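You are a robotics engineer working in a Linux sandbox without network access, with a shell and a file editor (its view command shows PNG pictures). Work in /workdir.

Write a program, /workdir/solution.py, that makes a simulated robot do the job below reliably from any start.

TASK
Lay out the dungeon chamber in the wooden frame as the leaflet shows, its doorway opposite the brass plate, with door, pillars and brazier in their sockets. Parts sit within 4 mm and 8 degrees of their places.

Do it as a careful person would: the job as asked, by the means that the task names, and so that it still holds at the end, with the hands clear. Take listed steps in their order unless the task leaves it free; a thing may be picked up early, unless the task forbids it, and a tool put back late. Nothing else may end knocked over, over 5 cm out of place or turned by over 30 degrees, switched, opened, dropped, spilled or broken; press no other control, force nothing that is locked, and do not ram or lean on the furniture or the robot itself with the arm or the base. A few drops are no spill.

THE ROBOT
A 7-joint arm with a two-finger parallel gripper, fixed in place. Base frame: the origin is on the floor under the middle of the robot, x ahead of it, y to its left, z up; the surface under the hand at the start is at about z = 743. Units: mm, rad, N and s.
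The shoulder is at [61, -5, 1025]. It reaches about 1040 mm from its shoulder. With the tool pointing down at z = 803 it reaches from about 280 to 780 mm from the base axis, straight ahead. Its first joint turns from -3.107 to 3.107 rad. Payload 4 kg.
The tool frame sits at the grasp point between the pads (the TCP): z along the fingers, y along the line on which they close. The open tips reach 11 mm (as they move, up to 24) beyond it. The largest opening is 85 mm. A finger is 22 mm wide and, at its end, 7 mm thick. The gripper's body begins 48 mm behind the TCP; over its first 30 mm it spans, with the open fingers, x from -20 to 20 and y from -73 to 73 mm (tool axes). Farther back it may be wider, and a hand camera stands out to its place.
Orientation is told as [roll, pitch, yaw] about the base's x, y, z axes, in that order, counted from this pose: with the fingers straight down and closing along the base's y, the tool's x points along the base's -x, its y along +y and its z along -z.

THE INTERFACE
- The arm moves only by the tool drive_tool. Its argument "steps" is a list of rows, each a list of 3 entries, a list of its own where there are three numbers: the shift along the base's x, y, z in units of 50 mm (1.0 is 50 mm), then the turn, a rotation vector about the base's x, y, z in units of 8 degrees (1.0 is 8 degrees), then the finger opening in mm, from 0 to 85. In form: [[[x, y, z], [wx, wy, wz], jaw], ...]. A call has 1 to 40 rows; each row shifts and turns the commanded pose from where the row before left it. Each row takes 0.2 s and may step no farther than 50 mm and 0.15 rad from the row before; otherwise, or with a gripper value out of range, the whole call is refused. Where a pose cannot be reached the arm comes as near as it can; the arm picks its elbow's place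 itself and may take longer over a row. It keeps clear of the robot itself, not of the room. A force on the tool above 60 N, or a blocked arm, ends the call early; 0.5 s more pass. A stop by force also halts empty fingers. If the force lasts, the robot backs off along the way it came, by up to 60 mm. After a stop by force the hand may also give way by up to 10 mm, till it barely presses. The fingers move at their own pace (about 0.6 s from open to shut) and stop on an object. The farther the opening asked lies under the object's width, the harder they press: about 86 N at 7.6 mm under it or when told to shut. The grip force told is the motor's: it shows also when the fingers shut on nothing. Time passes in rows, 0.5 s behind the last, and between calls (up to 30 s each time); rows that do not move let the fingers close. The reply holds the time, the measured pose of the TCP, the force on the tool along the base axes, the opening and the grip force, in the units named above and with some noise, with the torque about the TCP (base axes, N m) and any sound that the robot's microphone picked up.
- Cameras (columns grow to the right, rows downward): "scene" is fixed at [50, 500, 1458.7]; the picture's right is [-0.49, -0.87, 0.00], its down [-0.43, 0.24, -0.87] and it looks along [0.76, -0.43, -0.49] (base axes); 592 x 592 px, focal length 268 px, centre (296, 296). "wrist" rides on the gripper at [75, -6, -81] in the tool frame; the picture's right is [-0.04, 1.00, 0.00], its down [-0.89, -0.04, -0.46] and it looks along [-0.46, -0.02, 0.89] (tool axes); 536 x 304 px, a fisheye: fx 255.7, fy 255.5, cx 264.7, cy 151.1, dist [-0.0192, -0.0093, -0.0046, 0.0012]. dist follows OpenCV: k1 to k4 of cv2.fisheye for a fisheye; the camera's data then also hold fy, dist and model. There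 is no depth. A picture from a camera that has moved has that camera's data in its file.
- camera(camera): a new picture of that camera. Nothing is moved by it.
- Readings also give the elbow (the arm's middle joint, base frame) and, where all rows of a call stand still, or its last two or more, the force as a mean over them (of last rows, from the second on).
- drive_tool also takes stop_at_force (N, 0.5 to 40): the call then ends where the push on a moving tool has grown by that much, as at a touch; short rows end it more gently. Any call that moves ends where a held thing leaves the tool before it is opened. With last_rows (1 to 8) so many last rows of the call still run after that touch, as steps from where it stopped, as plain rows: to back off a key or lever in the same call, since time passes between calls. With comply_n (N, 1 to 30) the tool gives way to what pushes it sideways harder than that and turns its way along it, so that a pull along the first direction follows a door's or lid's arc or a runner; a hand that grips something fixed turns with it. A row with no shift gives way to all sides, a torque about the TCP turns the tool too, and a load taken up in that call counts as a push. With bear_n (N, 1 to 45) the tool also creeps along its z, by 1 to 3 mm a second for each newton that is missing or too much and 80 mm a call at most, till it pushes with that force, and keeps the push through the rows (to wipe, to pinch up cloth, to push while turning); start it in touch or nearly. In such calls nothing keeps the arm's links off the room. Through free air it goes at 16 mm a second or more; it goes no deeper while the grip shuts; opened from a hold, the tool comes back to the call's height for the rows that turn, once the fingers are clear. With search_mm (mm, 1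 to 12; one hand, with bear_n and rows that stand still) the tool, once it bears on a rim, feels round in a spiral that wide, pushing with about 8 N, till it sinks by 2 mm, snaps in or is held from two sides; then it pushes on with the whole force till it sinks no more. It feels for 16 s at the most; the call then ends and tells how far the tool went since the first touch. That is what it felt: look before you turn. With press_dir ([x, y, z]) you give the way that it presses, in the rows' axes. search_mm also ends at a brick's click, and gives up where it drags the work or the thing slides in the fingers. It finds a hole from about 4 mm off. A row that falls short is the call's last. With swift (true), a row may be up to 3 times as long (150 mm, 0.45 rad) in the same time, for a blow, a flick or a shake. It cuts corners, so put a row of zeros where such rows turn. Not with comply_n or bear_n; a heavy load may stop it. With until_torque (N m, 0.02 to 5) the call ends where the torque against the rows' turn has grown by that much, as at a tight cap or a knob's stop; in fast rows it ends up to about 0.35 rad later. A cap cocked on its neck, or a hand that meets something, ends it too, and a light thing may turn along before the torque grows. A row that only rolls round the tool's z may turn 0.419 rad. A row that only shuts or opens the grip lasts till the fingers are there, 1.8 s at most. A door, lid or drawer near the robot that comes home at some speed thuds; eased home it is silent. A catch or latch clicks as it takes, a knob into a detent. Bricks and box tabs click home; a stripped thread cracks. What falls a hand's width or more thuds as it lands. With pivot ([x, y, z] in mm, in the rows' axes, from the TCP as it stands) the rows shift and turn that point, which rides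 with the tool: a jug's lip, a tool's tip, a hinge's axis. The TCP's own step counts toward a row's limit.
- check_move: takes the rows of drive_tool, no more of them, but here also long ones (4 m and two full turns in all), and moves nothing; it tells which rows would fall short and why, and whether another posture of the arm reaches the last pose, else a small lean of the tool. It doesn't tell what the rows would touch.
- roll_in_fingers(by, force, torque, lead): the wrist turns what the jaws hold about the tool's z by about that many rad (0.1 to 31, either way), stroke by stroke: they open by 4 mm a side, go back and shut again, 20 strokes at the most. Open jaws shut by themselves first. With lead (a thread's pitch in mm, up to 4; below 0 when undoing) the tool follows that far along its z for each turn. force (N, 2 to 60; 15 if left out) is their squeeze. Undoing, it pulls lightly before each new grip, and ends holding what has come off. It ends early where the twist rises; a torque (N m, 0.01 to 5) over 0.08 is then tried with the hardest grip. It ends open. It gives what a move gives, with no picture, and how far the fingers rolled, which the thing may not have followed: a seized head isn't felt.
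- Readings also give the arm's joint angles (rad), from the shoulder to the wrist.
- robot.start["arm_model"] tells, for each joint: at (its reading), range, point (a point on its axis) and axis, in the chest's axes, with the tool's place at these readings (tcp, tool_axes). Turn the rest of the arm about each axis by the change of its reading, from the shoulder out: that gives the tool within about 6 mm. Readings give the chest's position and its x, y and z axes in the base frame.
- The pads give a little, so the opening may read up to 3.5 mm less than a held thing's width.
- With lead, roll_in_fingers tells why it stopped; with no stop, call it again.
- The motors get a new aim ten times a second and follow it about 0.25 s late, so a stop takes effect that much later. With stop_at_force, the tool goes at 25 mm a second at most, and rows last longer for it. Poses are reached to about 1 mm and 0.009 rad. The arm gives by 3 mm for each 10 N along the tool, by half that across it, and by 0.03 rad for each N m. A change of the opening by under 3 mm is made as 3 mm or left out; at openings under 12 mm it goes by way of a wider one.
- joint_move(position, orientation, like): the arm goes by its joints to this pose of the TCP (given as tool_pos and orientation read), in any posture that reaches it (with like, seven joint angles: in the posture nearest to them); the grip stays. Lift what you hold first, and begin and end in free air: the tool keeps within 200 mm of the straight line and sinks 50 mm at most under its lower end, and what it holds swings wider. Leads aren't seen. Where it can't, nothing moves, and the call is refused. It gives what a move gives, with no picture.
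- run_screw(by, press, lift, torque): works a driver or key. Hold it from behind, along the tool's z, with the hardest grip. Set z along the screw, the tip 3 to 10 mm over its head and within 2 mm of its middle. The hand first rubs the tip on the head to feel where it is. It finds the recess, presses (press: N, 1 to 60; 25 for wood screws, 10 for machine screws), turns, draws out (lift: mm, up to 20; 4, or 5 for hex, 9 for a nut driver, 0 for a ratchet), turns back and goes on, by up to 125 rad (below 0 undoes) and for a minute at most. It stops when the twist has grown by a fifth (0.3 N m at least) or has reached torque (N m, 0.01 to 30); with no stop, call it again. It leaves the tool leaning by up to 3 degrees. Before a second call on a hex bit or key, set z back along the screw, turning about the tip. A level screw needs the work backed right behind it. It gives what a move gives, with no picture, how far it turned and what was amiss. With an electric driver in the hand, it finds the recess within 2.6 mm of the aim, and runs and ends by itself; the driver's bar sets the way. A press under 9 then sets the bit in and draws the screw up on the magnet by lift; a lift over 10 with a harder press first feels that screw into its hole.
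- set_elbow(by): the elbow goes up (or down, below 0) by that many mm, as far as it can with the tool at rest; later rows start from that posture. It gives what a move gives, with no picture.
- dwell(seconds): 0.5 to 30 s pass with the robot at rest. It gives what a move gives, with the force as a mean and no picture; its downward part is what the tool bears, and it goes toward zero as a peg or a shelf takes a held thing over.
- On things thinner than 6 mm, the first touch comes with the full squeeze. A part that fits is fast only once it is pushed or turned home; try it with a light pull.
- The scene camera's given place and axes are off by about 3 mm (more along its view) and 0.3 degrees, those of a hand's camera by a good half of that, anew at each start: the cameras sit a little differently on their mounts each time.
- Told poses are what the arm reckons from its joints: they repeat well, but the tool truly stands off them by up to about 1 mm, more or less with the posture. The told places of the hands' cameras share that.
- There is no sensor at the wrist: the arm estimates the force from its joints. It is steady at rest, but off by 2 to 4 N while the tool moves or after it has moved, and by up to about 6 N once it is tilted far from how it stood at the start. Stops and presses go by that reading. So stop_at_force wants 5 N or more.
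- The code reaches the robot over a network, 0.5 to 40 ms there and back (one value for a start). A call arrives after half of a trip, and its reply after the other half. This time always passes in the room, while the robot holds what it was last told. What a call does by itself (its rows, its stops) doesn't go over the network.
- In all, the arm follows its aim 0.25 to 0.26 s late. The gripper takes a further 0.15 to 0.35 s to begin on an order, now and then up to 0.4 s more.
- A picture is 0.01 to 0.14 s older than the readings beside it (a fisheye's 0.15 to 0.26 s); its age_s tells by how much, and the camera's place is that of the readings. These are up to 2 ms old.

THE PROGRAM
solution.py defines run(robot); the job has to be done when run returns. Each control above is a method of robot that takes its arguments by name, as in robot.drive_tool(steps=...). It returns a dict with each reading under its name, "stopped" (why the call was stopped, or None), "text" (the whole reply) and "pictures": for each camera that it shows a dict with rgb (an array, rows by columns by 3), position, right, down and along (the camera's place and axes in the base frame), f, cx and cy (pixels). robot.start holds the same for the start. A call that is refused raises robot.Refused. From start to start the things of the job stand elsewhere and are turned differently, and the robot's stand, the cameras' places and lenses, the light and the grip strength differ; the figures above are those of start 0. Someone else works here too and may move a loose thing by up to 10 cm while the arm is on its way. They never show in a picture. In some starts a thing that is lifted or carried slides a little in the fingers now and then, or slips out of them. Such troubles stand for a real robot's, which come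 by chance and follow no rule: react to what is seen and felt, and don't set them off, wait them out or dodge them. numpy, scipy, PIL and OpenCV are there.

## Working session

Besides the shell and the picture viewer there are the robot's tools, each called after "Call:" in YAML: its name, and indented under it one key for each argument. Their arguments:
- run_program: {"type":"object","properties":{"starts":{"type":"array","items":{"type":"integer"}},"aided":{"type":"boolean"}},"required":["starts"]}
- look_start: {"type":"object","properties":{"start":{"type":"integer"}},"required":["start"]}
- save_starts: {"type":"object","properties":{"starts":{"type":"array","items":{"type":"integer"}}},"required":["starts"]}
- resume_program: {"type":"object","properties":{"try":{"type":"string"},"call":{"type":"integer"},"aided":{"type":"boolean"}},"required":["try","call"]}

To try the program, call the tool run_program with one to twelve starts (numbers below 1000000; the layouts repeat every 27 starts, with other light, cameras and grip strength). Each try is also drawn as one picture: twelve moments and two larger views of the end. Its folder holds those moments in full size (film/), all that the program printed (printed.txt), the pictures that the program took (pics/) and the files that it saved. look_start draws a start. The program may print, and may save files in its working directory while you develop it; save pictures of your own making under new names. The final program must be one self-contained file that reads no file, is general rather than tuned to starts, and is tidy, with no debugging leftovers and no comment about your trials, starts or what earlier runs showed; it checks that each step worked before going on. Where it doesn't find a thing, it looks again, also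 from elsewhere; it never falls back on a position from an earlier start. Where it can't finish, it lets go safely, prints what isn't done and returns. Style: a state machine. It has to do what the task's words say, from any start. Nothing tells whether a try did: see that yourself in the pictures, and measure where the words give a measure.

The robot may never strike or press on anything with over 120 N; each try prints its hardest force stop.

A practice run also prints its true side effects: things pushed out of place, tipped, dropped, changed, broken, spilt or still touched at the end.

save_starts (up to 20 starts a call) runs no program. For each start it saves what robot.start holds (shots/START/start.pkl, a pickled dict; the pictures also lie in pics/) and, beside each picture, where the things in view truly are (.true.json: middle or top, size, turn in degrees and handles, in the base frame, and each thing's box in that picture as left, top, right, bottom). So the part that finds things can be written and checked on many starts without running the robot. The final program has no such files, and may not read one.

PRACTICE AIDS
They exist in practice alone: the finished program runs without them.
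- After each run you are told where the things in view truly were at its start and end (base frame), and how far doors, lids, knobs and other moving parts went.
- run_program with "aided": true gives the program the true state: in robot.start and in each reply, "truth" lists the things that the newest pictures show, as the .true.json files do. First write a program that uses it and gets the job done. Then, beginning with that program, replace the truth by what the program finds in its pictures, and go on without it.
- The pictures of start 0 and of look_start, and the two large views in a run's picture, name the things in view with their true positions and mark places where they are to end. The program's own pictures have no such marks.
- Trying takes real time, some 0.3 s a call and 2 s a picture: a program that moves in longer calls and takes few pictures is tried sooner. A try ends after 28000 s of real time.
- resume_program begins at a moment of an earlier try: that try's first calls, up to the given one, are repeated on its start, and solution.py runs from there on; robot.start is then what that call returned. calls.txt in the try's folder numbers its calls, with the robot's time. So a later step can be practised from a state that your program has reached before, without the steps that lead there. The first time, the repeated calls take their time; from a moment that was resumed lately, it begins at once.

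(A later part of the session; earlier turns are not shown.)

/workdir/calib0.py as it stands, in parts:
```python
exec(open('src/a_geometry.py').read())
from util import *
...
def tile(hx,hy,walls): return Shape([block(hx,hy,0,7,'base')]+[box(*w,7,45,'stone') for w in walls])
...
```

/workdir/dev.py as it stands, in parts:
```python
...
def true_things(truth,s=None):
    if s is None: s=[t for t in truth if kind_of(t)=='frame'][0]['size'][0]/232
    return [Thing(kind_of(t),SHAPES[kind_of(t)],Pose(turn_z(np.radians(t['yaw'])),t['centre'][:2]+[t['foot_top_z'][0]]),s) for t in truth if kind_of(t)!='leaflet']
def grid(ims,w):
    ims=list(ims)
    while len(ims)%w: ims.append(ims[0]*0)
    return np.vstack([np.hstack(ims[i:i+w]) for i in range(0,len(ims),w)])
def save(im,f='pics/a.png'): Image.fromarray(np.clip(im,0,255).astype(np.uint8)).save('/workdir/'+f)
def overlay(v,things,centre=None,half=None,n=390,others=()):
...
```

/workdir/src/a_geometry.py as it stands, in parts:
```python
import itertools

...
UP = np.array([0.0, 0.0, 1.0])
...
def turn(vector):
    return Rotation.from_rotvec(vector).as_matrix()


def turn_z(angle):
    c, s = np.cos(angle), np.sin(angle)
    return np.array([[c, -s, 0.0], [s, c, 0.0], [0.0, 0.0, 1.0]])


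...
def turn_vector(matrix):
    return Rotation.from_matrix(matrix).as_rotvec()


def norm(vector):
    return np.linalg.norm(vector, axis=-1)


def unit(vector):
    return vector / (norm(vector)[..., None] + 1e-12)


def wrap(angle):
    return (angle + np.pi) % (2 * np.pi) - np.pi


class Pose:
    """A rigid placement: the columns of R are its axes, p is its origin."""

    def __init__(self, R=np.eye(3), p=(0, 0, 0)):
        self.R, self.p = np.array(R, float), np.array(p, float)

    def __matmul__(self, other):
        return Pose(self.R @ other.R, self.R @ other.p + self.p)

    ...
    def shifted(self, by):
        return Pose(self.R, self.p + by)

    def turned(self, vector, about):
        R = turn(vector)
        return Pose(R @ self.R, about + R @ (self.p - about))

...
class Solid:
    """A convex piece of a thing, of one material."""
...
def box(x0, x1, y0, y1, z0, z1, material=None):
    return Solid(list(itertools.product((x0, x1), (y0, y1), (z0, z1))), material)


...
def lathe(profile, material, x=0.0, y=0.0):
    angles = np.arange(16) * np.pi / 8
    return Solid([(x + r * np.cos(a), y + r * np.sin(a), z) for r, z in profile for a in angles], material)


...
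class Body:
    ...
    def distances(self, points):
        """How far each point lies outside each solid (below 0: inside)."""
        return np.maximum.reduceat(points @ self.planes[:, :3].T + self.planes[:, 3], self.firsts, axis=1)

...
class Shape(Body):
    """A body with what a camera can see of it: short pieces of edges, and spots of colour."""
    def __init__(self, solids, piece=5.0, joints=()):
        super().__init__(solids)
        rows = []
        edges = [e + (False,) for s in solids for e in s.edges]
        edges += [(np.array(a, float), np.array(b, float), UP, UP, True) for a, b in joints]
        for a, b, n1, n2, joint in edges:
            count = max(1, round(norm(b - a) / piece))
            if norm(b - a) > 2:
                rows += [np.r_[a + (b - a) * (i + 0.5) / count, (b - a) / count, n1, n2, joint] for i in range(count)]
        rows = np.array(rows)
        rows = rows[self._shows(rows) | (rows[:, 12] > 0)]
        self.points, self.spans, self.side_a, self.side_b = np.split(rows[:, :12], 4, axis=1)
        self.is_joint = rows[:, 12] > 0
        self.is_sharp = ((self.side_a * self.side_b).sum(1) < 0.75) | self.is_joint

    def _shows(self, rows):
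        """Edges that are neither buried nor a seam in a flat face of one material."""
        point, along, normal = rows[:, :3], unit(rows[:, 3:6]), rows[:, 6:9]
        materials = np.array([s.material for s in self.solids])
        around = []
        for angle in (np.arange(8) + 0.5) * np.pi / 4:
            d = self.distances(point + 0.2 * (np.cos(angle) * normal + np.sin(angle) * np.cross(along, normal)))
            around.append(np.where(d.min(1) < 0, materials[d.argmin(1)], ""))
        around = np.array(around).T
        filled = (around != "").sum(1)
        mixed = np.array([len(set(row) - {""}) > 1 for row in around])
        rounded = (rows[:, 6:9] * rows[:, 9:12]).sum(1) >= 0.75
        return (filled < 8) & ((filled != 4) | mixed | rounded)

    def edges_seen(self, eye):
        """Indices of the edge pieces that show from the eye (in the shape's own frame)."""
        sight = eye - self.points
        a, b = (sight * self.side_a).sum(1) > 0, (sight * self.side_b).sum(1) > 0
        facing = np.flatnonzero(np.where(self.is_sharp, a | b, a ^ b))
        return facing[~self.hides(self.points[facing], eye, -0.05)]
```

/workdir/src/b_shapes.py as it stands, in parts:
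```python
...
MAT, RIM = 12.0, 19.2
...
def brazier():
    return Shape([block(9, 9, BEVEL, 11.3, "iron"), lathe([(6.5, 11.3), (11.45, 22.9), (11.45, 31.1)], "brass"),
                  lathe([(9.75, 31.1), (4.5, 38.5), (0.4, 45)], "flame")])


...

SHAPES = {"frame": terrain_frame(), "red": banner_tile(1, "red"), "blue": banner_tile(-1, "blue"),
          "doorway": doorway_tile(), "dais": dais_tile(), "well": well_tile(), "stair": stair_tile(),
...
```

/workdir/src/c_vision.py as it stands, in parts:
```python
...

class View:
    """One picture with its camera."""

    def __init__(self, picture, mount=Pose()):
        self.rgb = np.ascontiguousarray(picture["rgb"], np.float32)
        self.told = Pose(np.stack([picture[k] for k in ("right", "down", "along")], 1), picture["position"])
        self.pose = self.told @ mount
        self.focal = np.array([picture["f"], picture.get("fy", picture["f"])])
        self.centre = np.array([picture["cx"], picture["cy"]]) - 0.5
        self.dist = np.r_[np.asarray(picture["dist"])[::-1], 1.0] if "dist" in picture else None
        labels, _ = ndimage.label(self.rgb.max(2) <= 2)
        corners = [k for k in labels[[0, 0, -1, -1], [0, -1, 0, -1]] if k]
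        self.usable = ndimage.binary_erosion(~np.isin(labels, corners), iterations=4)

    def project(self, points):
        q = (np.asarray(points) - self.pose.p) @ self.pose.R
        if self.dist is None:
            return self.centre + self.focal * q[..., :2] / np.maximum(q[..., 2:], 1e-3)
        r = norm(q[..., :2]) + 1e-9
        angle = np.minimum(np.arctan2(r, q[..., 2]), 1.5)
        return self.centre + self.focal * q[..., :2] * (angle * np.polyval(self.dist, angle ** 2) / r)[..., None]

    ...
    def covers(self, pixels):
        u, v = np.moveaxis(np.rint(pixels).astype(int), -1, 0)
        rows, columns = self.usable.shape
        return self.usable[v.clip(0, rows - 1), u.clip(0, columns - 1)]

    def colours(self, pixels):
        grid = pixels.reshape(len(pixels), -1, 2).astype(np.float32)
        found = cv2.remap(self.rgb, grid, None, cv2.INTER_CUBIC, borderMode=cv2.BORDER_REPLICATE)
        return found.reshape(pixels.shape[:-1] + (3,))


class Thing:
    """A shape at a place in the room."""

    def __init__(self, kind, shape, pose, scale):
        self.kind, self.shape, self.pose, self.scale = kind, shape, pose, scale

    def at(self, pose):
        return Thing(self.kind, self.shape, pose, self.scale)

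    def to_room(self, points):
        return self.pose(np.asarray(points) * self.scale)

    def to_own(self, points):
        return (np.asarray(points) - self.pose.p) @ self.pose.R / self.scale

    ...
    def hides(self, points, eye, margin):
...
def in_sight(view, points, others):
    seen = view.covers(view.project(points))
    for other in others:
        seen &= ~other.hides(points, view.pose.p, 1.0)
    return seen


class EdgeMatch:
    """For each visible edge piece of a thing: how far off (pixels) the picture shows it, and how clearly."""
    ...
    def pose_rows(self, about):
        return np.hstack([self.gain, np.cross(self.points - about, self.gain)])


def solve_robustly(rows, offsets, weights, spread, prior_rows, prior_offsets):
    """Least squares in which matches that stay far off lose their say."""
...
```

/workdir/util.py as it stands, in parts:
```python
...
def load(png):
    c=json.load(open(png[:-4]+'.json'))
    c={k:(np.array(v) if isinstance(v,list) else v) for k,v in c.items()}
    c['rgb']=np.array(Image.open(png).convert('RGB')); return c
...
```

View /workdir/pics/a.png

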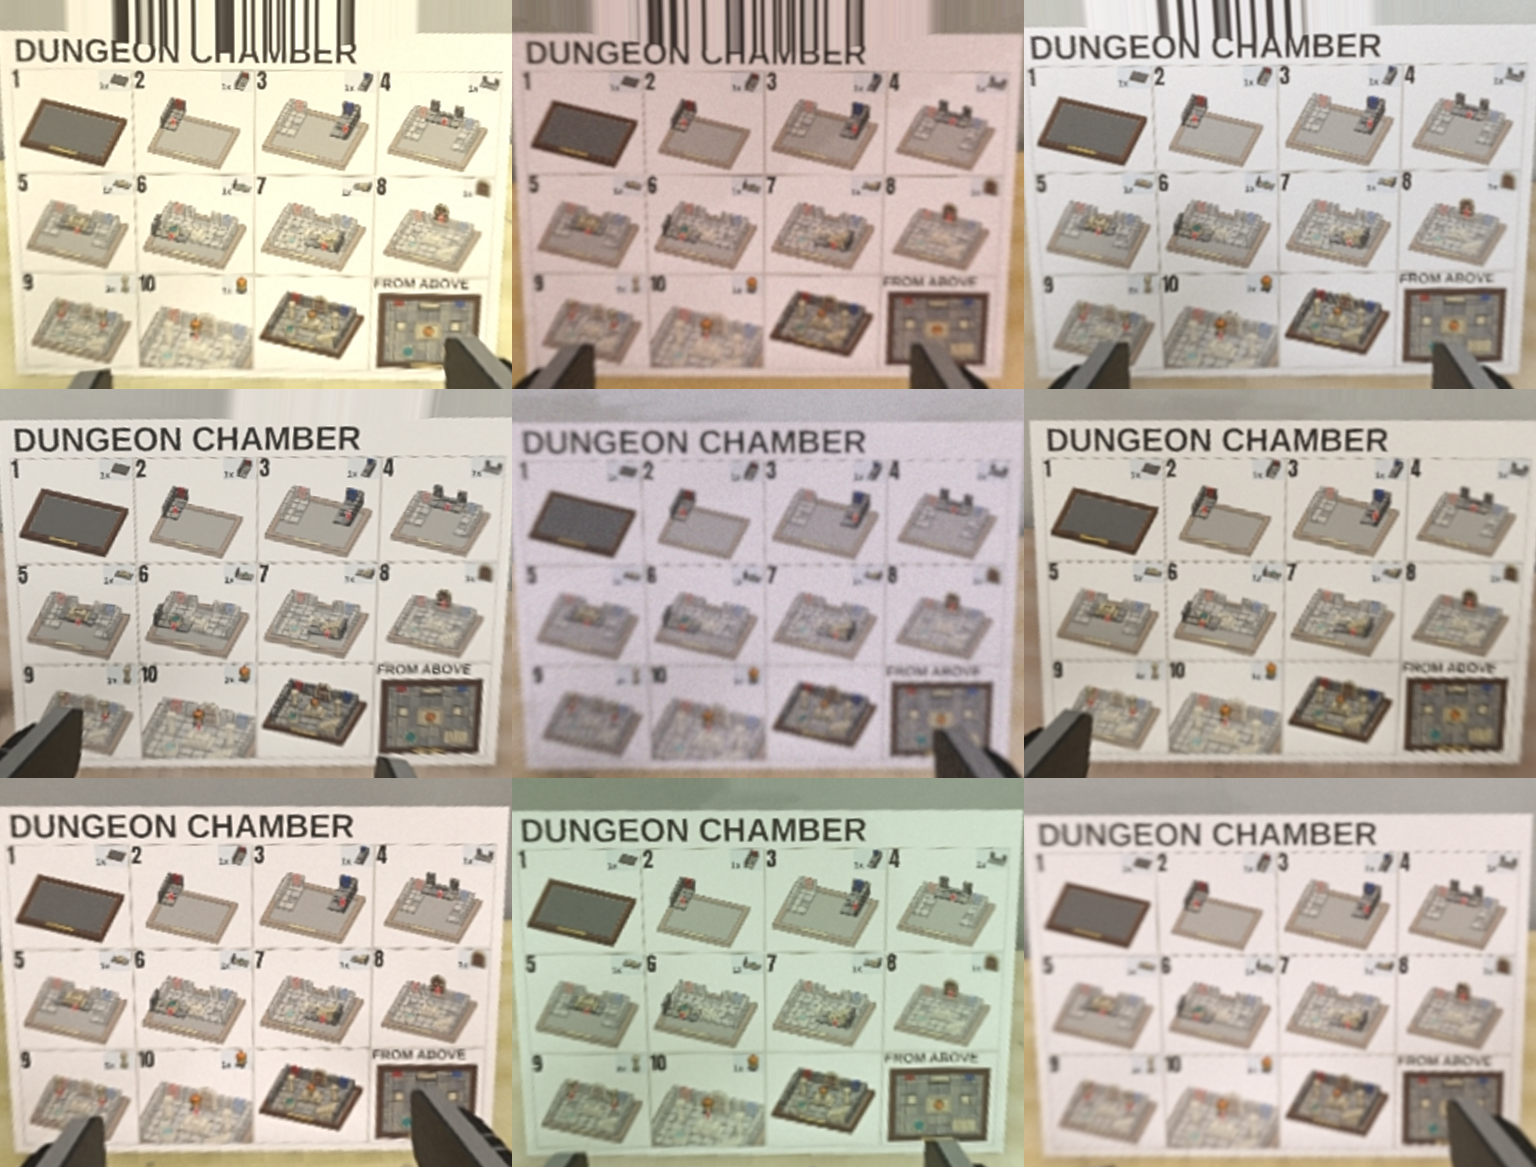

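```bash
cd /workdir
python3 - <<'E'
s=open('src/a_geometry.py').read()
s=s.replace("""        self.is_sharp = ((self.side_a * self.side_b).sum(1) < 0.75) | self.is_joint
""","""        self.is_sharp = ((self.side_a * self.side_b).sum(1) < 0.75) | self.is_joint
        spots = [self._spots_on(solid, plane, 0.8 * piece) for solid in solids for plane in solid.planes]
        self.spots, self.spot_normals, self.spot_materials = (np.concatenate(part) for part in zip(*spots))
        self._aspects = {}

    def _spots_on(self, solid, plane, pitch):
        normal = plane[:3]
        corners = solid.points[np.abs(solid.points @ normal + plane[3]) < 0.01]
        first = unit(np.cross(normal, UP if abs(normal[2]) < 0.99 else [0, 1, 0]))
        axes = np.array([first, np.cross(normal, first)])
        counts = (np.abs((corners - corners.mean(0)) @ axes.T).max(0) / pitch).astype(int)
        lattice = np.array(list(itertools.product(*(range(-n, n + 1) for n in counts))))
        points = corners.mean(0) + pitch * lattice @ axes
        room = np.sort(points @ solid.planes[:, :3].T + solid.planes[:, 3], 1)[:, -2]
        points = points[((room < -0.3 * pitch) | ~lattice.any(1)) & (self.distances(points + 0.2 * normal).min(1) > 0)]
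        return points, np.tile(normal, (len(points), 1)), np.full(len(points), solid.material)
""")
s+='''
    def spots_seen(self, eye):
        facing = np.flatnonzero((unit(eye - self.spots) * self.spot_normals).sum(1) > 0.3)
        return facing[~self.hides(self.spots[facing], eye, -0.05)]

    def aspect(self, eye):
        """A handful of the edge pieces and spots that show from about that direction."""
        key = tuple(np.rint(unit(eye - self.middle) * 5))
        if key not in self._aspects:
            eye = self.middle + unit(np.array(key)) * (250 + self.radius)
            self._aspects[key] = some_of(self.edges_seen(eye), 64), some_of(self.spots_seen(eye), 32)
        return self._aspects[key]
'''
s=s.replace('''class Pose:''','''def some_of(items, count):
    return items[np.random.default_rng(0).permutation(len(items))[:count]]


class Pose:''')
open('src/a_geometry.py','w').write(s)
s=open('src/b_shapes.py').read()
s=s.replace('''SHAPES = {''','''def leaflet():
    def sheet(x0, x1, y0, y1, front, material):
        return Solid(stand(box(x0, x1, y0, y1, -2, front).points), material)
    stand = Pose(turn([0.96, 0, 0]), [0, 0, 132])
    print_areas = [(-202, 103, 122, 140), (-192, -122, 36, 74), (18, 82, -134, -92), (110, 203, -156, -88)]
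    return Shape([sheet(-210, 210, -160, 160, 1, "paper")] + [sheet(*a, 1.3, "ink") for a in print_areas], piece=20)


def tip_reach(opening):
    """How far the finger tips stand beyond the TCP."""
    return np.sqrt(57 ** 2 - (opening / 2 - 5) ** 2) - 32.5


@functools.lru_cache(maxsize=None)
def fingers(opening):
    face, tip = opening / 2, tip_reach(opening)
    links = [(face, tip - 39), (face + 8, tip - 35), (face + 29, tip - 41), (face + 34, tip - 48), (66, -75), (5, -85)]
    solids = []
    for m in (1, -1):
        solids += [box(-11, 11, m * face, m * (face + 7), tip - 38, tip, "iron"),
                   box(-8, 8, m * (face + 7), m * (face + 14), tip - 40, tip - 7, "iron"),
                   Solid([(x, m * y, z) for y, z in links for x in (-18, 18)], "iron")]
    return Shape(solids)


HAND_BACK = Shape([box(-20, 20, -35, 35, -80, -48, "iron"), lathe([(42, -78), (48, -160), (48, -330)], "iron"),
                   box(45, 115, -45, 45, -135, -66, "iron")], piece=10)
SHAPES = {"leaflet": leaflet(),
          ''')
open('src/b_shapes.py','w').write(s)
s=open('src/a_geometry.py').read().replace("import itertools","import functools\nimport itertools"); open('src/a_geometry.py','w').write(s)
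s=open('src/c_vision.py').read()
s=s.replace("def __init__(self, picture, mount=Pose()):","def __init__(self, picture, mount=Pose(), in_the_way=()):").replace("        self.pose = self.told @ mount\n","        self.pose = self.told @ mount\n        self.in_the_way = list(in_the_way)\n")
s=s.replace("    for other in others:\n        seen &=","    for other in view.in_the_way + list(others):\n        seen &=")
s+='''

def fit(thing, views, others, freedom, reaches=(5, 3, 2, 2), about=None):
    """Moves a thing onto its edges in the pictures.

    freedom tells how far it may plausibly shift (mm) and turn (rad) along the axes of the pose 'about'.
    """
    about = about or Pose(p=thing.middle)
    axes = np.kron(np.eye(2), about.R)
    stiffness, moved = 0.7 / np.array(freedom), np.zeros(6)
    for reach in reaches:
        matches = [EdgeMatch(view, thing, others, reach) for view in views]
        step = solve_robustly(np.vstack([m.pose_rows(about.p) for m in matches]) @ axes,
                              np.hstack([m.offset for m in matches]), np.hstack([m.weight for m in matches]),
                              reach / 2.5, np.diag(stiffness), -moved * stiffness)
        moved += step
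        thing = thing.at(thing.pose.turned(about.R @ step[3:], about.p).shifted(about.R @ step[:3]))
        about = about.shifted(about.R @ step[:3])
    return thing


def calibrate(things, views, mount, reaches):
    """Fits things that stand on the table together with the table's height, the kit's size and the camera's seat."""
    for reach in reaches:
        rows, matches = [], []
        for view, (i, thing) in itertools.product(views, enumerate(things)):
            if norm(thing.middle - view.pose.p) < 450:
                match = EdgeMatch(view, thing, things[:i] + things[i + 1:], reach)
                own = match.pose_rows(thing.pose.p)
                row = np.zeros((len(own), 8 + 3 * len(things)))
                row[:, :6] = -match.pose_rows(view.pose.p) @ np.kron(np.eye(2), view.pose.R)
                row[:, 6] = own[:, 2]
                row[:, 7] = ((match.points - thing.pose.p) * match.gain).sum(1) / thing.scale
                row[:, 8 + 3 * i:11 + 3 * i] = own[:, [0, 1, 5]]
                rows.append(row)
                matches.append(match)
        stiffness = 1 / np.r_[[0.8] * 3, [0.002] * 3, 10, 0.1, [10, 10, 0.3] * len(things)]
        moved = np.r_[mount.p, turn_vector(mount.R), np.zeros(len(stiffness) - 6)]
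        step = solve_robustly(np.vstack(rows), np.hstack([m.offset for m in matches]),
                              np.hstack([m.weight for m in matches]), reach / 2.5,
                              np.diag(stiffness), -moved * stiffness)
        mount = mount @ Pose(turn(step[3:6]), step[:3])
        for view in views:
            view.pose = view.told @ mount
        for thing, (dx, dy, angle) in zip(things, step[8:].reshape(-1, 3)):
            thing.pose = Pose(turn_z(angle) @ thing.pose.R, thing.pose.p + [dx, dy, step[6]])
            thing.scale += step[7]
    return mount
'''
open('src/c_vision.py','w').write(s)
E
cat >> dev.py <<'E'
def load_log(run):
    L=pickle.load(open(f'/workdir/runs/{run}/log.pkl','rb')); V=[]
    for l in L:
        v=View(l['pic'],in_the_way=[Thing('fingers',fingers(round(l['w'])),Pose(*l['pose']),1)] if l['tag']!='scene' else []); v.tag=l['tag']; v.log=l; V.append(v)
    return V
RUNS=['007_start%d'%s for s in (0,1,3,5,6,34,35,9,38,10)]
E
cat > stats.py <<'E'
from dev import *
S={}
for run in RUNS:
    t0=time.time(); V=load_log(run); T=true_things(V[0].log['truth']); z=T[0].pose.p[2]; s=T[0].scale
    W=[v for v in V if v.tag in('start','survey','frame')]
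    m=calibrate(T,W,Pose(),(4,3,2,2))
    C={}
    for v in V:
        if v.tag=='scene': continue
        v.pose=v.told@m; lev=np.percentile(v.rgb.mean(2)[v.usable],70)
        for t in T:
            if norm(t.middle-v.pose.p)>420: continue
            i=t.shape.spots_seen(t.to_own(v.pose.p)); P=t.to_room(t.shape.spots[i]); k=in_sight(v,P,[o for o in T if o is not t])
            if k.any():
                for c,mat in zip(v.colours(v.project(P[k])),t.shape.spot_materials[i][k]): C.setdefault(mat,[]).append(np.log((c.clip(0)+8)/(lev+8)))
        C.setdefault('table',[]).append(np.log((np.percentile(v.rgb[v.usable],70,axis=0)+8)/(lev+8)))
    w=np.median(C['mat'],0); w-=w.mean()
    print(run,m.p.round(1),np.degrees(turn_vector(m.R)).round(2),(T[0].pose.p[2]-z).round(2),round(T[0].scale/s,4),w.round(2),round(time.time()-t0,1))
    for k,c in C.items():
        c=np.array(c)-w; S.setdefault(str(k),[]).append(np.c_[c[:,0]-c[:,1],c[:,2]-c[:,1],c.mean(1)])
for k,c in S.items():
    a=np.vstack(c); md=np.array([np.median(x,0) for x in c]); print(k,np.median(a,0).round(2),((np.percentile(a,85,0)-np.percentile(a,15,0))/2).round(2),md.min(0).round(2),md.max(0).round(2))
E
python3 stats.py
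```

```text
007_start0 [ 0.6 -0.8  0.6] [ 0.12 -0.02 -0.12] 1.14 0.9943 [ 0.04  0.03 -0.07] 1.4
007_start1 [ 2.2  0.4 -1. ] [-0.05  0.13 -0.16] 0.73 0.992 [ 0.07 -0.02 -0.05] 1.4
007_start3 [ 1.  -0.5  2.2] [-0.1  -0.16  0.01] 2.92 0.9885 [-0.  0. -0.] 1.4
007_start5 [2.1 0.7 0.6] [ 0.05 -0.06 -0.02] 0.07 0.994 [ 0.01  0.01 -0.02] 1.4
007_start6 [ 2.3 -0.2  1.2] [ 0.09 -0.04 -0.05] 1.46 0.9907 [-0.   -0.03  0.03] 1.4
007_start34 [ 0.  -0.7 -1.5] [ 0.04 -0.08 -0.08] 1.14 0.9979 [ 0.02  0.   -0.02] 1.3
007_start35 [ 0.   1.9 -1. ] [ 0.03 -0.01  0.05] 0.1 0.9934 [ 0.02  0.   -0.02] 1.4
007_start9 [ 0.  -1.   0.9] [ 0.04 -0.02  0.14] 1.26 0.9927 [-0.02  0.07 -0.04] 1.4
007_start38 [-1.  -0.5 -1.9] [ 0.24 -0.17  0.01] -0.97 0.9968 [ 0.03 -0.   -0.03] 1.4
007_start10 [ 1.1 -2.4  2.1] [ 0.17 -0.16  0.07] -3.18 0.993 [-0.09  0.02  0.07] 1.4
table [ 0.08 -0.15 -0.  ] [0.03 0.07 0.  ] [ 0.04 -0.27 -0.02] [ 0.12 -0.08  0.  ]
paving [ 0.02 -0.01 -0.48] [0.02 0.05 0.49] [ 0.01 -0.03 -0.63] [ 0.03  0.01 -0.29]
wall [ 0.04 -0.04 -0.64] [0.03 0.06 0.34] [ 0.02 -0.06 -0.75] [ 0.06 -0.02 -0.51]
blue [-0.13  0.41 -0.95] [0.16 0.23 0.51] [-0.35  0.32 -1.25] [-0.06  0.58 -0.31]
sand [ 0.06 -0.15 -0.21] [0.03 0.07 0.3 ] [ 0.04 -0.19 -0.32] [ 0.07 -0.12 -0.02]
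water [-0.79  0.05 -0.69] [0.42 0.08 0.21] [-1.07  0.01 -0.87] [-0.47  0.13 -0.57]
mat [-0.    0.   -0.57] [0.01 0.01 0.16] [-0.   -0.   -0.72] [ 0.    0.   -0.26]
brass [ 0.18 -0.63 -0.51] [0.05 0.18 0.26] [ 0.11 -0.78 -0.67] [ 0.24 -0.3  -0.07]
wood [ 0.25 -0.28 -0.66] [0.06 0.11 0.22] [ 0.24 -0.32 -0.79] [ 0.31 -0.17 -0.51]
red [ 0.98 -0.11 -1.15] [0.31 0.21 0.29] [ 0.52 -0.46 -1.4 ] [ 1.06  0.07 -0.46]
iron [ 0.09 -0.15 -1.15] [0.03 0.05 0.2 ] [ 0.07 -0.21 -1.41] [ 0.14 -0.1  -0.75]
flame [ 0.4  -0.74 -0.41] [0.1  0.2  0.18] [ 0.36 -1.08 -0.47] [ 0.52 -0.59 -0.35]
```

```bash
cd /workdir; python3 - <<'E'
s=open('src/c_vision.py').read()
s=s.replace('''class View:''','''# For each material: log(red/green), log(blue/green), log(brightness against the table's), and their spreads.
MATERIALS = {
    "paving": (0.02, -0.01, -0.6, 0.06, 0.07, 0.55), "wall": (0.03, -0.03, -0.65, 0.06, 0.08, 0.5),
    "mat": (0.0, 0.0, -0.65, 0.1, 0.12, 0.3), "iron": (0.06, -0.1, -1.2, 0.12, 0.2, 0.5),
    "sand": (0.06, -0.16, -0.15, 0.07, 0.11, 0.45), "wood": (0.3, -0.28, -0.8, 0.13, 0.22, 0.45),
    "brass": (0.18, -0.62, -0.3, 0.15, 0.28, 0.45), "flame": (0.5, -0.8, -0.4, 0.2, 0.36, 0.4),
    "red": (0.9, -0.15, -0.9, 0.4, 0.35, 0.7), "blue": (-0.25, 0.55, -0.8, 0.35, 0.3, 0.7),
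    "water": (-0.85, 0.05, -0.65, 0.45, 0.2, 0.5), "paper": (0.02, -0.02, 0.1, 0.08, 0.09, 0.3),
    "ink": (0.05, -0.05, -0.8, 0.15, 0.15, 0.4)}
CHANNELS = {name: 8 + i for i, name in enumerate(MATERIALS)}
BORDER = 60


def likeness(tones, material):
    model = np.array(MATERIALS[material], np.float32)
    return np.exp(-0.5 * (((tones - model[:3]) / model[3:]) ** 2).sum(-1))


class View:''')
s=s.replace('''        self.usable = ndimage.binary_erosion(~np.isin(labels, corners), iterations=4)
''','''        self.usable = ndimage.binary_erosion(~np.isin(labels, corners), iterations=4)
        self.clear = self.usable & ~self.outline(self.in_the_way)
        self.level = np.log(np.percentile(self.rgb[self.clear], 75, axis=0) + 8)
        self.cast = self.level - self.level.mean() - [0.1, 0.02, -0.12]
        self.grain = np.percentile(np.sqrt(np.abs(self.slopes()))[self.clear], 35)
''')
s=s.replace('''

class Thing:''','''
    def tones(self, colours):
        t = (np.log(colours.clip(0) + 8) - self.level.mean() - self.cast).astype(np.float32)
        return np.stack([t[..., 0] - t[..., 1], t[..., 2] - t[..., 1], t.mean(-1)], -1)

    def slopes(self):
        """The colour gradient of each pixel, squared as a complex number."""
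        smooth = cv2.GaussianBlur(2 * np.sqrt(self.rgb + 20), (0, 0), 0.8)
        dx, dy = (cv2.Sobel(smooth, cv2.CV_32F, *order, scale=0.125) for order in ((1, 0), (0, 1)))
        return ((dx + 1j * dy) ** 2).sum(2)

    def outline(self, things):
        mask = np.zeros(self.rgb.shape[:2], np.uint8)
        for thing in things:
            for solid in thing.shape.solids:
                points = np.vstack([solid.points, [(e[0] + e[1]) / 2 for e in solid.edges]])
                pixels = np.rint(self.project(thing.to_room(points))).clip(-4000, 4000).astype(np.int32)
                cv2.fillConvexPoly(mask, cv2.convexHull(pixels), 1)
        return cv2.dilate(mask, np.ones((5, 5), np.uint8)) > 0

    def evidence(self, explained, blur):
        """Maps of edges in eight directions, of each material, and last of all that is not plain table."""
        slopes = self.slopes()
        fresh = self.clear & ~self.outline(explained)
        slopes = fresh * slopes / (np.abs(slopes) + (3 * self.grain) ** 2 + 0.02)
        maps = [cv2.GaussianBlur((slopes * np.exp(-0.25j * np.pi * k)).real, (0, 0), blur) for k in range(8)]
        tones = self.tones(cv2.GaussianBlur(self.rgb, (0, 0), 1))
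        maps += [np.where(fresh, likeness(tones, material), 0.3) for material in MATERIALS]
        maps.append(cv2.GaussianBlur(np.abs(slopes) ** 2, (0, 0), 7))
        return np.pad((np.array(maps) * 100).astype(np.int8), ((0, 0), (BORDER, BORDER), (BORDER, BORDER)))


class Thing:''')
open('src/c_vision.py','w').write(s)
E
cat > src/d_search.py <<'E'


# ---------------------------------------------------------------- finding things

def agreement(thing, views, others):
    """How well (0 to 1) the pictures show the thing at its pose; None if it is out of their sight."""
    edges, colours, weights = [], {}, []
    for view in views:
        match = EdgeMatch(view, thing, others, 3)
        if match.length.sum() < 40:
            continue
        clearness = match.contrast ** 2 / (match.contrast ** 2 + (3 * view.grain) ** 2 + 0.02)
        edges.append(np.average(clearness * np.exp(-(match.offset / 1.2) ** 2), weights=match.length))
        weights.append(match.length.sum())
        index = thing.shape.spots_seen(thing.to_own(view.pose.p))
        index = index[in_sight(view, thing.to_room(thing.shape.spots[index]), others)]
        for material in set(thing.shape.spot_materials[index]):
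            spots = thing.shape.spots[index[thing.shape.spot_materials[index] == material]]
            tones = view.tones(view.colours(view.project(thing.to_room(spots))))
            colours.setdefault(material, []).extend(likeness(tones, material))
    if not edges or not colours:
        return None
    colour = np.average([np.mean(c) for c in colours.values()], weights=[len(c) ** 0.5 for c in colours.values()])
    return np.average(edges, weights=weights) * min(1.0, 2.5 * colour)


def views_of(point, views, count):
    """The nearest views with a clear sight of the point."""
    def clear(view):
        pixel = view.project(point)
        return view.covers(pixel) and view.clear[round(pixel[1]), round(pixel[0])]
    return sorted(filter(clear, views), key=lambda view: norm(view.pose.p - point))[:count]


class Search:
    """Tries a thing at many places and turns against what the known things leave unexplained in some pictures."""

    def __init__(self, views, known, blur=1.0):
        self.views, self.known = views, known
        self.maps = {view: view.evidence(known, blur) for view in views}

    def busy(self, point):
        views = views_of(point, self.views, 3)
        levels = [self.maps[view][-1][tuple(np.rint(view.project(point))[::-1].astype(int) + BORDER)] for view in views]
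        return np.median(levels) if levels else 0

    def candidates(self, thing, middles, turns, step, count):
        """The best poses within squares of ten steps round the given middles."""
        shifts = step * np.array([(x - 4.5, y - 4.5, 0) for x in range(10) for y in range(10)])
        found = []
        for middle in middles:
            views = views_of(middle, self.views, 3)
            if views:
                scores = sum(self._scores(view, thing, middle, turns, shifts) for view in views) / (len(views) + 0.3)
                i, j = np.unravel_index(scores.argmax(), scores.shape)
                origin = middle + shifts[j] - turns[i] @ thing.shape.middle * thing.scale
                found.append((scores[i, j], thing.at(Pose(turns[i], origin))))
        return sorted(found, key=lambda entry: -entry[0])[:count]

    def _scores(self, view, thing, middle, turns, shifts):
        shape, maps = thing.shape, self.maps[view]
        aspects = [shape.aspect(shape.middle + eye) for eye in (view.pose.p - middle) @ turns]
        edges, spots = (np.array(part) for part in zip(*aspects))
        place = turns.transpose(0, 2, 1) * thing.scale
        points = middle + (np.hstack([shape.points[edges], shape.spots[spots]]) - shape.middle) @ place
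        pixels = view.project(points)
        count = edges.shape[1]
        span = view.project(points[:, :count] + 0.1 * shape.spans[edges] @ place) - pixels[:, :count]
        direction = np.rint(np.arctan2(span[..., 0], -span[..., 1]) * 8 / np.pi).astype(int) % 8
        channel = np.hstack([direction, np.array([CHANNELS[m] for m in shape.spot_materials])[spots]])
        _, rows, columns = maps.shape
        cells = (np.rint(pixels).astype(int) + BORDER).clip(0, [columns - 1, rows - 1]) @ [1, columns]
        moves = np.rint(view.project(middle + shifts) - view.project(middle)).astype(int) @ [1, columns]
        values = maps.take((channel * rows * columns + cells)[..., None] + moves, mode="clip")
        return values[:, :count].mean(1, dtype=np.float32) + 0.4 * values[:, count:].mean(1, dtype=np.float32)

    def best(self, candidates, freedom):
        """Fits each candidate and returns the one that the pictures bear out best, with its agreement."""
        results = [(0.0, None)]
        for _, thing in candidates:
            views = views_of(thing.middle, self.views, 4)
            if views:
                thing = fit(thing, views, self.known, freedom, (4, 3, 2, 2))
                results.append((agreement(thing, views, self.known) or 0.0, thing))
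        self.results = results
        return max(results, key=lambda entry: entry[0])


def lattice(low, high, pitch, z):
    return [np.array([x, y, z]) for x in np.arange(low[0], high[0] + 1, pitch) for y in np.arange(low[1], high[1] + 1, pitch)]


def yaws(first, last, count, rest=np.eye(3)):
    return np.array([turn_z(angle) @ rest for angle in np.linspace(first, last, count, endpoint=False)])
E
python3 - <<'E'
s=open('/workdir/src/a_geometry.py').read()
s=s.replace("    return items[np.random.default_rng(0).permutation(len(items))[:count]]","    return np.resize(np.random.default_rng(0).permutation(items), count)")
open('/workdir/src/a_geometry.py','w').write(s)
E
cat > det.py <<'E'
from dev import *
SYM=dict(dais=2,door=2,pillar=4,brazier=4)
FLAT=[10,10,.5,.003,.003,.3]
def err(t,T):
    g=min([g for g in T if g.kind==t.kind],key=lambda g:norm(g.pose.p-t.pose.p)); n=SYM.get(t.kind,1)
    return norm((g.pose.p-t.pose.p)[:2]),abs(np.degrees(wrap((g.pose.yaw-t.pose.yaw)*n)/n))
for run in RUNS:
    t0=time.time(); V=load_log(run); T=true_things(V[0].log['truth'])
    W=[v for v in V if v.tag in('start','survey')]
    S=Search(W,[],3); C=[]
    for s in (.95,1.03): C+=S.candidates(Thing('frame',SHAPES['frame'],Pose(),s),lattice((450,-250),(800,350),60,753),yaws(0,2*np.pi,72),6,2)
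    f=max(C,key=lambda c:c[0])[1]; calibrate([f],W,Pose(),(8,6,4,3))
    o='%s %.1f frame %.1f %.1f'%(run[9:],time.time()-t0,*err(f,T))
    W+=[v for v in V if v.tag=='frame']
    for v in W: v.pose=v.told
    m=calibrate([f],W,Pose(),(5,3,2,2))
    c=np.mean([np.log(v.colours(v.project(f.to_room([[x,y,MAT] for x in (-60,0,60) for y in (-40,0,40)])))+8).mean(0) for v in W[-3:]],0)
    for v in W: v.cast=c-c.mean()
    lt=[t for v in V for t in v.log['truth'] if t['name']=='leaflet']
    if lt:
        S=Search(W+[V[1]],[f],5); C=[]
        for s in (.95,1,1.05): C+=S.candidates(Thing('leaflet',SHAPES['leaflet'],Pose(),s),lattice((850,-300),(1100,400),100,f.pose.p[2]+132*s),yaws(-2.1,-1.05,20),10,1)
        sc,l=max(C,key=lambda c:c[0]); o+=' leaf %.0f %s %.0f'%(sc,(l.middle-lt[0]['centre']).round()[:2],np.degrees(l.pose.yaw)-lt[0]['yaw'])
    K=[f]+([l] if lt else [])
    for k in 'red blue well dais stair doorway brazier door pillar pillar'.split():
        S=Search(W,K); t=Thing(k,SHAPES[k],Pose(),f.scale); n=SYM.get(k,1)
        M=[p for p in lattice((330,-520),(900,640),25,f.pose.p[2]+t.middle[2])]; M=sorted(M,key=lambda p:-S.busy(p))[:130]
        q,t=S.best(S.candidates(t,M,yaws(0,2*np.pi/n,48//n),2.5,6),FLAT); K.append(t)
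        q2=max([r[0] for r in S.results[1:] if err(r[1],T)[0]>4 or err(r[1],T)[1]>10]+[0])
        rank=int(np.argmin([np.abs(p-t.middle).max() for p in M]))
        o+='\n  '*(k in('red','doorway'))+' %s %.2f/%.2f #%d e%.1f,%.1f'%(k[:5],q,q2,rank,*err(t,T))
    print(o,round(time.time()-t0),flush=True)
E
python3 det.py
```

```text
0 3.0 frame 2.3 0.4 leaf 33 [7. 4.] -7
   red 0.82/0.64 #23 e1.0,0.2 blue 0.80/0.57 #30 e0.6,0.3 well 0.86/0.65 #11 e0.4,0.3 dais 0.76/0.46 #9 e1.6,0.3 stair 0.69/0.52 #10 e1.4,0.0
   doorw 0.75/0.52 #8 e0.3,0.0 brazi 0.65/0.10 #1 e0.9,4.3 door 0.77/0.53 #0 e0.5,0.5 pilla 0.81/0.39 #9 e0.4,0.6 pilla 0.59/0.43 #15 e1.0,3.5 29
1 3.0 frame 6.7 179.3 leaf 31 [-17. -14.] -3
   red 0.66/0.47 #31 e0.5,0.3 blue 0.54/0.48 #27 e2.5,0.3 well 0.66/0.50 #1 e2.0,0.1 dais 0.68/0.48 #17 e1.1,0.5 stair 0.60/0.06 #1 e2.2,0.2
   doorw 0.60/0.45 #33 e0.7,0.7 brazi 0.64/0.13 #0 e2.3,2.2 door 0.66/0.36 #10 e0.7,0.4 pilla 0.56/0.52 #14 e0.9,5.8 pilla 0.41/0.38 #23 e2.3,9.2 28
3 2.9 frame 1.8 0.5 leaf 24 [-10.   6.] -0
   red 0.75/0.60 #23 e0.6,0.2 blue 0.74/0.58 #31 e1.1,0.3 well 0.77/0.60 #1 e0.6,0.3 dais 0.71/0.52 #21 e1.3,0.3 stair 0.67/0.44 #2 e1.2,0.2
   doorw 0.73/0.49 #17 e0.9,0.3 brazi 0.64/0.39 #2 e1.4,2.6 door 0.63/0.47 #1 e2.0,0.4 pilla 0.70/0.34 #37 e0.6,1.2 pilla 0.59/0.41 #9 e0.8,0.1 27
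5 2.8 frame 12.3 0.2 leaf 28 [19. -6.] 7
   red 0.61/0.61 #25 e4.9,179.3 blue 0.56/0.50 #9 e3.8,1.1 well 0.54/0.47 #0 e0.8,2.8 dais 0.58/0.46 #16 e2.4,0.3 stair 0.52/0.52 #4 e0.7,1.8
   doorw 0.56/0.46 #9 e3.1,0.5 brazi 0.63/0.57 #12 e1.4,1.9 door 0.53/0.53 #3 e9.3,6.8 pilla 0.55/0.39 #9 e1.0,0.1 pilla 0.53/0.34 #30 e2.6,0.8 28
6 2.8 frame 2.3 0.5 leaf 31 [  3. -23.] 1
   red 0.68/0.56 #33 e1.2,0.4 blue 0.64/0.56 #16 e1.2,0.1 well 0.70/0.50 #4 e1.1,0.1 dais 0.59/0.44 #16 e1.6,0.3 stair 0.65/0.46 #39 e1.6,0.4
   doorw 0.70/0.47 #25 e0.8,0.0 brazi 0.61/0.38 #0 e1.0,1.5 door 0.55/0.41 #7 e0.5,1.1 pilla 0.54/0.35 #1 e1.6,0.1 pilla 0.49/0.35 #1 e1.1,2.3 27
34 2.9 frame 9.7 179.7 leaf 25 [21. 42.] 1
   red 0.58/0.44 #32 e2.3,0.7 blue 0.48/0.48 #8 e6.1,3.5 well 0.50/0.50 #25 e521.2,130.0 dais 0.46/0.46 #3 e513.5,49.4 stair 0.52/0.44 #4 e2.2,1.5
   doorw 0.59/0.51 #8 e3.3,0.7 brazi 0.53/0.17 #0 e2.8,2.9 door 0.56/0.42 #0 e0.8,2.0 pilla 0.46/0.46 #5 e5.3,7.2 pilla 0.43/0.33 #0 e1.1,5.0 28
35 2.9 frame 10.1 0.4 leaf 30 [0. 9.] 1
   red 0.55/0.55 #37 e6.3,2.1 blue 0.57/0.57 #30 e4.8,1.9 well 0.51/0.48 #2 e3.5,0.2 dais 0.57/0.55 #36 e1.5,0.3 stair 0.51/0.51 #36 e4.7,0.3
   doorw 0.55/0.46 #15 e1.9,1.6 brazi 0.64/0.34 #0 e1.2,3.4 door 0.62/0.62 #0 e4.4,0.1 pilla 0.65/0.23 #1 e1.5,0.2 pilla 0.60/0.23 #0 e1.6,0.6 28
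9 2.6 frame 18.0 0.4 leaf 33 [-23.  95.] -1
   red 0.79/0.62 #24 e1.8,0.0 blue 0.77/0.57 #12 e0.8,0.2 well 0.71/0.66 #0 e1.2,0.5 dais 0.77/0.53 #13 e1.6,0.7 stair 0.80/0.48 #3 e1.2,0.1
   doorw 0.72/0.55 #6 e2.7,0.1 brazi 0.60/0.42 #0 e0.8,0.1 door 0.55/0.55 #4 e4.7,2.4 pilla 0.64/0.00 #9 e2.6,0.4 pilla 0.58/0.30 #23 e2.0,0.1 26
38 2.9 frame 4.0 0.5 leaf 26 [-20.   8.] -2
   red 0.61/0.57 #43 e1.6,0.6 blue 0.63/0.58 #24 e0.6,0.5 well 0.65/0.59 #14 e1.0,0.4 dais 0.73/0.50 #32 e1.9,0.3 stair 0.72/0.48 #4 e2.3,0.6
   doorw 0.75/0.52 #12 e1.6,0.0 brazi 0.57/0.57 #0 e1.3,10.1 door 0.61/0.47 #0 e1.4,1.4 pilla 0.59/0.36 #0 e1.3,1.8 pilla 0.50/0.36 #0 e1.9,0.7 27
10 2.9 frame 3.7 0.1 leaf 24 [23. -8.] 3
   red 0.75/0.62 #31 e1.7,0.0 blue 0.78/0.58 #11 e0.9,0.4 well 0.73/0.64 #1 e0.8,0.3 dais 0.83/0.45 #5 e1.2,0.5 stair 0.75/0.54 #10 e1.1,0.2
   doorw 0.67/0.48 #6 e0.5,0.7 brazi 0.72/0.20 #1 e1.4,3.0 door 0.60/0.32 #20 e1.5,0.9 pilla 0.63/0.42 #75 e1.1,1.4 pilla 0.63/0.42 #19 e1.0,0.5 27
```

```bash
cd /workdir; sed -i 's|np.exp(-(match.offset / 1.2) \*\* 2)|np.exp(-(match.offset / 0.8) ** 2)|' src/d_search.py
cat >> src/d_search.py <<'E'


def find_frame(views, known, heights, scales):
    """The frame's rough place, with the table height and the size that suit it best."""
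    def scan(search, scales, middles, turns, step):
        return max((entry for scale in scales for entry in search.candidates(
            Thing("frame", SHAPES["frame"], Pose(), scale), [m + UP * scale * SHAPES["frame"].middle for m in middles],
            turns, step, 1)), key=lambda entry: entry[0], default=(0, None))[1]
    frame = scan(Search(views, known, 3.0), scales[len(scales) // 4::4],
                 lattice((400, -300), (820, 420), 60, np.mean(heights)), yaws(0, np.pi, 36), 6)
    if frame is None:
        return None
    x, y, _ = frame.pose.p
    middles = [m for z in heights for m in lattice((x - 12, y - 12), (x + 12, y + 12), 24, z)]
    return scan(Search(views, known), scales, middles, yaws(frame.pose.yaw - 0.1, frame.pose.yaw + 0.125, 9), 2.4)


def with_plate_in_front(frame, views, others):
    """The frame turned so that its brass plate lies toward -y; None if neither long side shows one."""
    brass = []
    for side in (-1, 1):
        spots = frame.to_room([(x, side * y, RIM) for x in range(-33, 34, 6) for y in (81, 84, 87)])
        tones = np.vstack([v.tones(v.colours(v.project(spots)))[in_sight(v, spots, others)] for v in views])
        brass.append(np.median(tones @ [-1, -1, 1]) if len(tones) else np.nan)
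    if not abs(brass[0] - brass[1]) > 0.25:
        return None
    return frame if brass[0] > brass[1] else frame.at(frame.pose @ Pose(turn_z(np.pi)))


def find_leaflet(views, frame):
    search = Search(views, [frame], 5.0)
    found = []
    for scale in (0.93, 0.97, 1.01, 1.05):
        leaflet = Thing("leaflet", SHAPES["leaflet"], Pose(), scale)
        middles = lattice((820, -350), (1120, 450), 100, frame.pose.p[2] + leaflet.middle[2])
        found += search.candidates(leaflet, middles, yaws(-2.1, -1.0, 22), 10, 1)
    fitted = [fit(leaflet, views, [frame], [20, 20, 0.1, 0.001, 0.001, 0.1], (10, 7, 4, 3)) for _, leaflet in found]
    return max(fitted, key=lambda leaflet: agreement(leaflet, views, [frame]) or 0, default=None)
E
python3 - <<'E'
s=open('/workdir/det.py').read()
a=s.index("    S=Search(W,[],3)"); b=s.index("    o='%s %.1f frame")
s=s[:a]+"    f=find_frame(W,[],np.arange(731,756,6),np.arange(.91,1.1,.02)); calibrate([f],W,Pose(),(4,3,2)); f=with_plate_in_front(f,W,[])\n"+s[b:]
a=s.index("        S=Search(W+[V[1]]"); b=s.index(" o+=' leaf")
s=s[:a]+"        LV=[v for v in V if v.tag in('scene','leaf')]; l=find_leaflet(LV,f); sc=100*agreement(l,LV,[f]);"+s[b:]
s=s.replace("    lt=[t","    o+=' -> %.1f q%.2f dz%.1f s%.3f'%(err(f,T)[0],agreement(f,W,[]),f.pose.p[2]-T[0].pose.p[2],f.scale/T[0].scale)\n    lt=[t")
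open('/workdir/det.py','w').write(s)
E
python3 det.py
```

```text
0 3.9 frame 2.3 0.5 -> 0.7 q0.59 dz2.6 s0.991 leaf 43 [ 0. 12.] -4
   red 0.73/0.51 #23 e1.0,0.2 blue 0.68/0.45 #30 e0.6,0.2 well 0.77/0.56 #11 e0.4,0.3 dais 0.64/0.33 #9 e1.6,0.3 stair 0.57/0.39 #10 e1.4,0.0
   doorw 0.63/0.43 #8 e0.3,0.0 brazi 0.52/0.25 #1 e1.0,4.3 door 0.67/0.41 #0 e0.5,0.5 pilla 0.72/0.30 #11 e0.4,0.6 pilla 0.48/0.28 #17 e1.0,3.4 28Traceback (most recent call last):
  File "/workdir/det.py", line 11, in <module>
    o='%s %.1f frame %.1f %.1f'%(run[9:],time.time()-t0,*err(f,T))
                                                         ~~~^^^^^
  File "/workdir/det.py", line 5, in err
    g=min([g for g in T if g.kind==t.kind],key=lambda g:norm(g.pose.p-t.pose.p)); n=SYM.get(t.kind,1)
                                   ^^^^^^
AttributeError: 'NoneType' object has no attribute 'kind'
```

```bash
cd /workdir; cat > fr.py <<'E'
from dev import *
ims=[]
for run in RUNS:
    V=load_log(run); T=true_things(V[0].log['truth']); W=[v for v in V if v.tag in('start','survey')]
    f=find_frame(W,[],np.arange(731,756,6),np.arange(.91,1.1,.02)); p=lambda:(*(f.pose.p-T[0].pose.p).round(1),round(f.scale/T[0].scale,3),np.degrees(wrap(f.pose.yaw-T[0].pose.yaw)).round(1))
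    a=p(); calibrate([f],W,Pose(),(4,3,2)); print(run,*a,'|',*p())
    if run[9:] in('1','5','34','9'): ims+=[overlay(v,[f]) for v in views_of(f.middle,W,2)]
save(grid(ims,4))
E
python3 fr.py
```

```text
007_start0 -3.2 -1.8 0.0 0.973 179.0 | -1.9 -1.3 3.6 0.991 179.5
007_start1 9.2 -1.2 -4.0 0.915 -180.0 | 9.0 -3.3 -1.9 0.922 179.7
007_start3 1.2 3.6 -4.0 1.014 -180.0 | -1.0 1.7 0.6 1.006 179.6
007_start5 0.6 2.6 -1.0 1.002 -180.0 | -0.9 2.2 1.6 0.992 -179.6
007_start6 -0.2 0.6 -4.0 0.986 178.9 | -1.8 1.5 2.2 0.992 179.5
007_start34 -0.6 3.2 -6.0 1.009 179.0 | -0.2 4.0 -1.6 1.001 180.0
007_start35 4.8 -3.2 -9.0 0.998 -179.6 | 1.9 1.4 -1.7 0.998 179.9
007_start9 -4.8 0.8 -1.0 0.99 -179.4 | -2.0 -0.2 -0.3 1.005 -179.6
007_start38 1.4 -1.0 -10.0 0.994 -179.4 | -1.7 -4.5 -1.3 0.991 -179.4
007_start10 -6.2 -0.4 1.0 0.986 -179.9 | -2.7 -2.2 -0.9 0.993 -179.9
```

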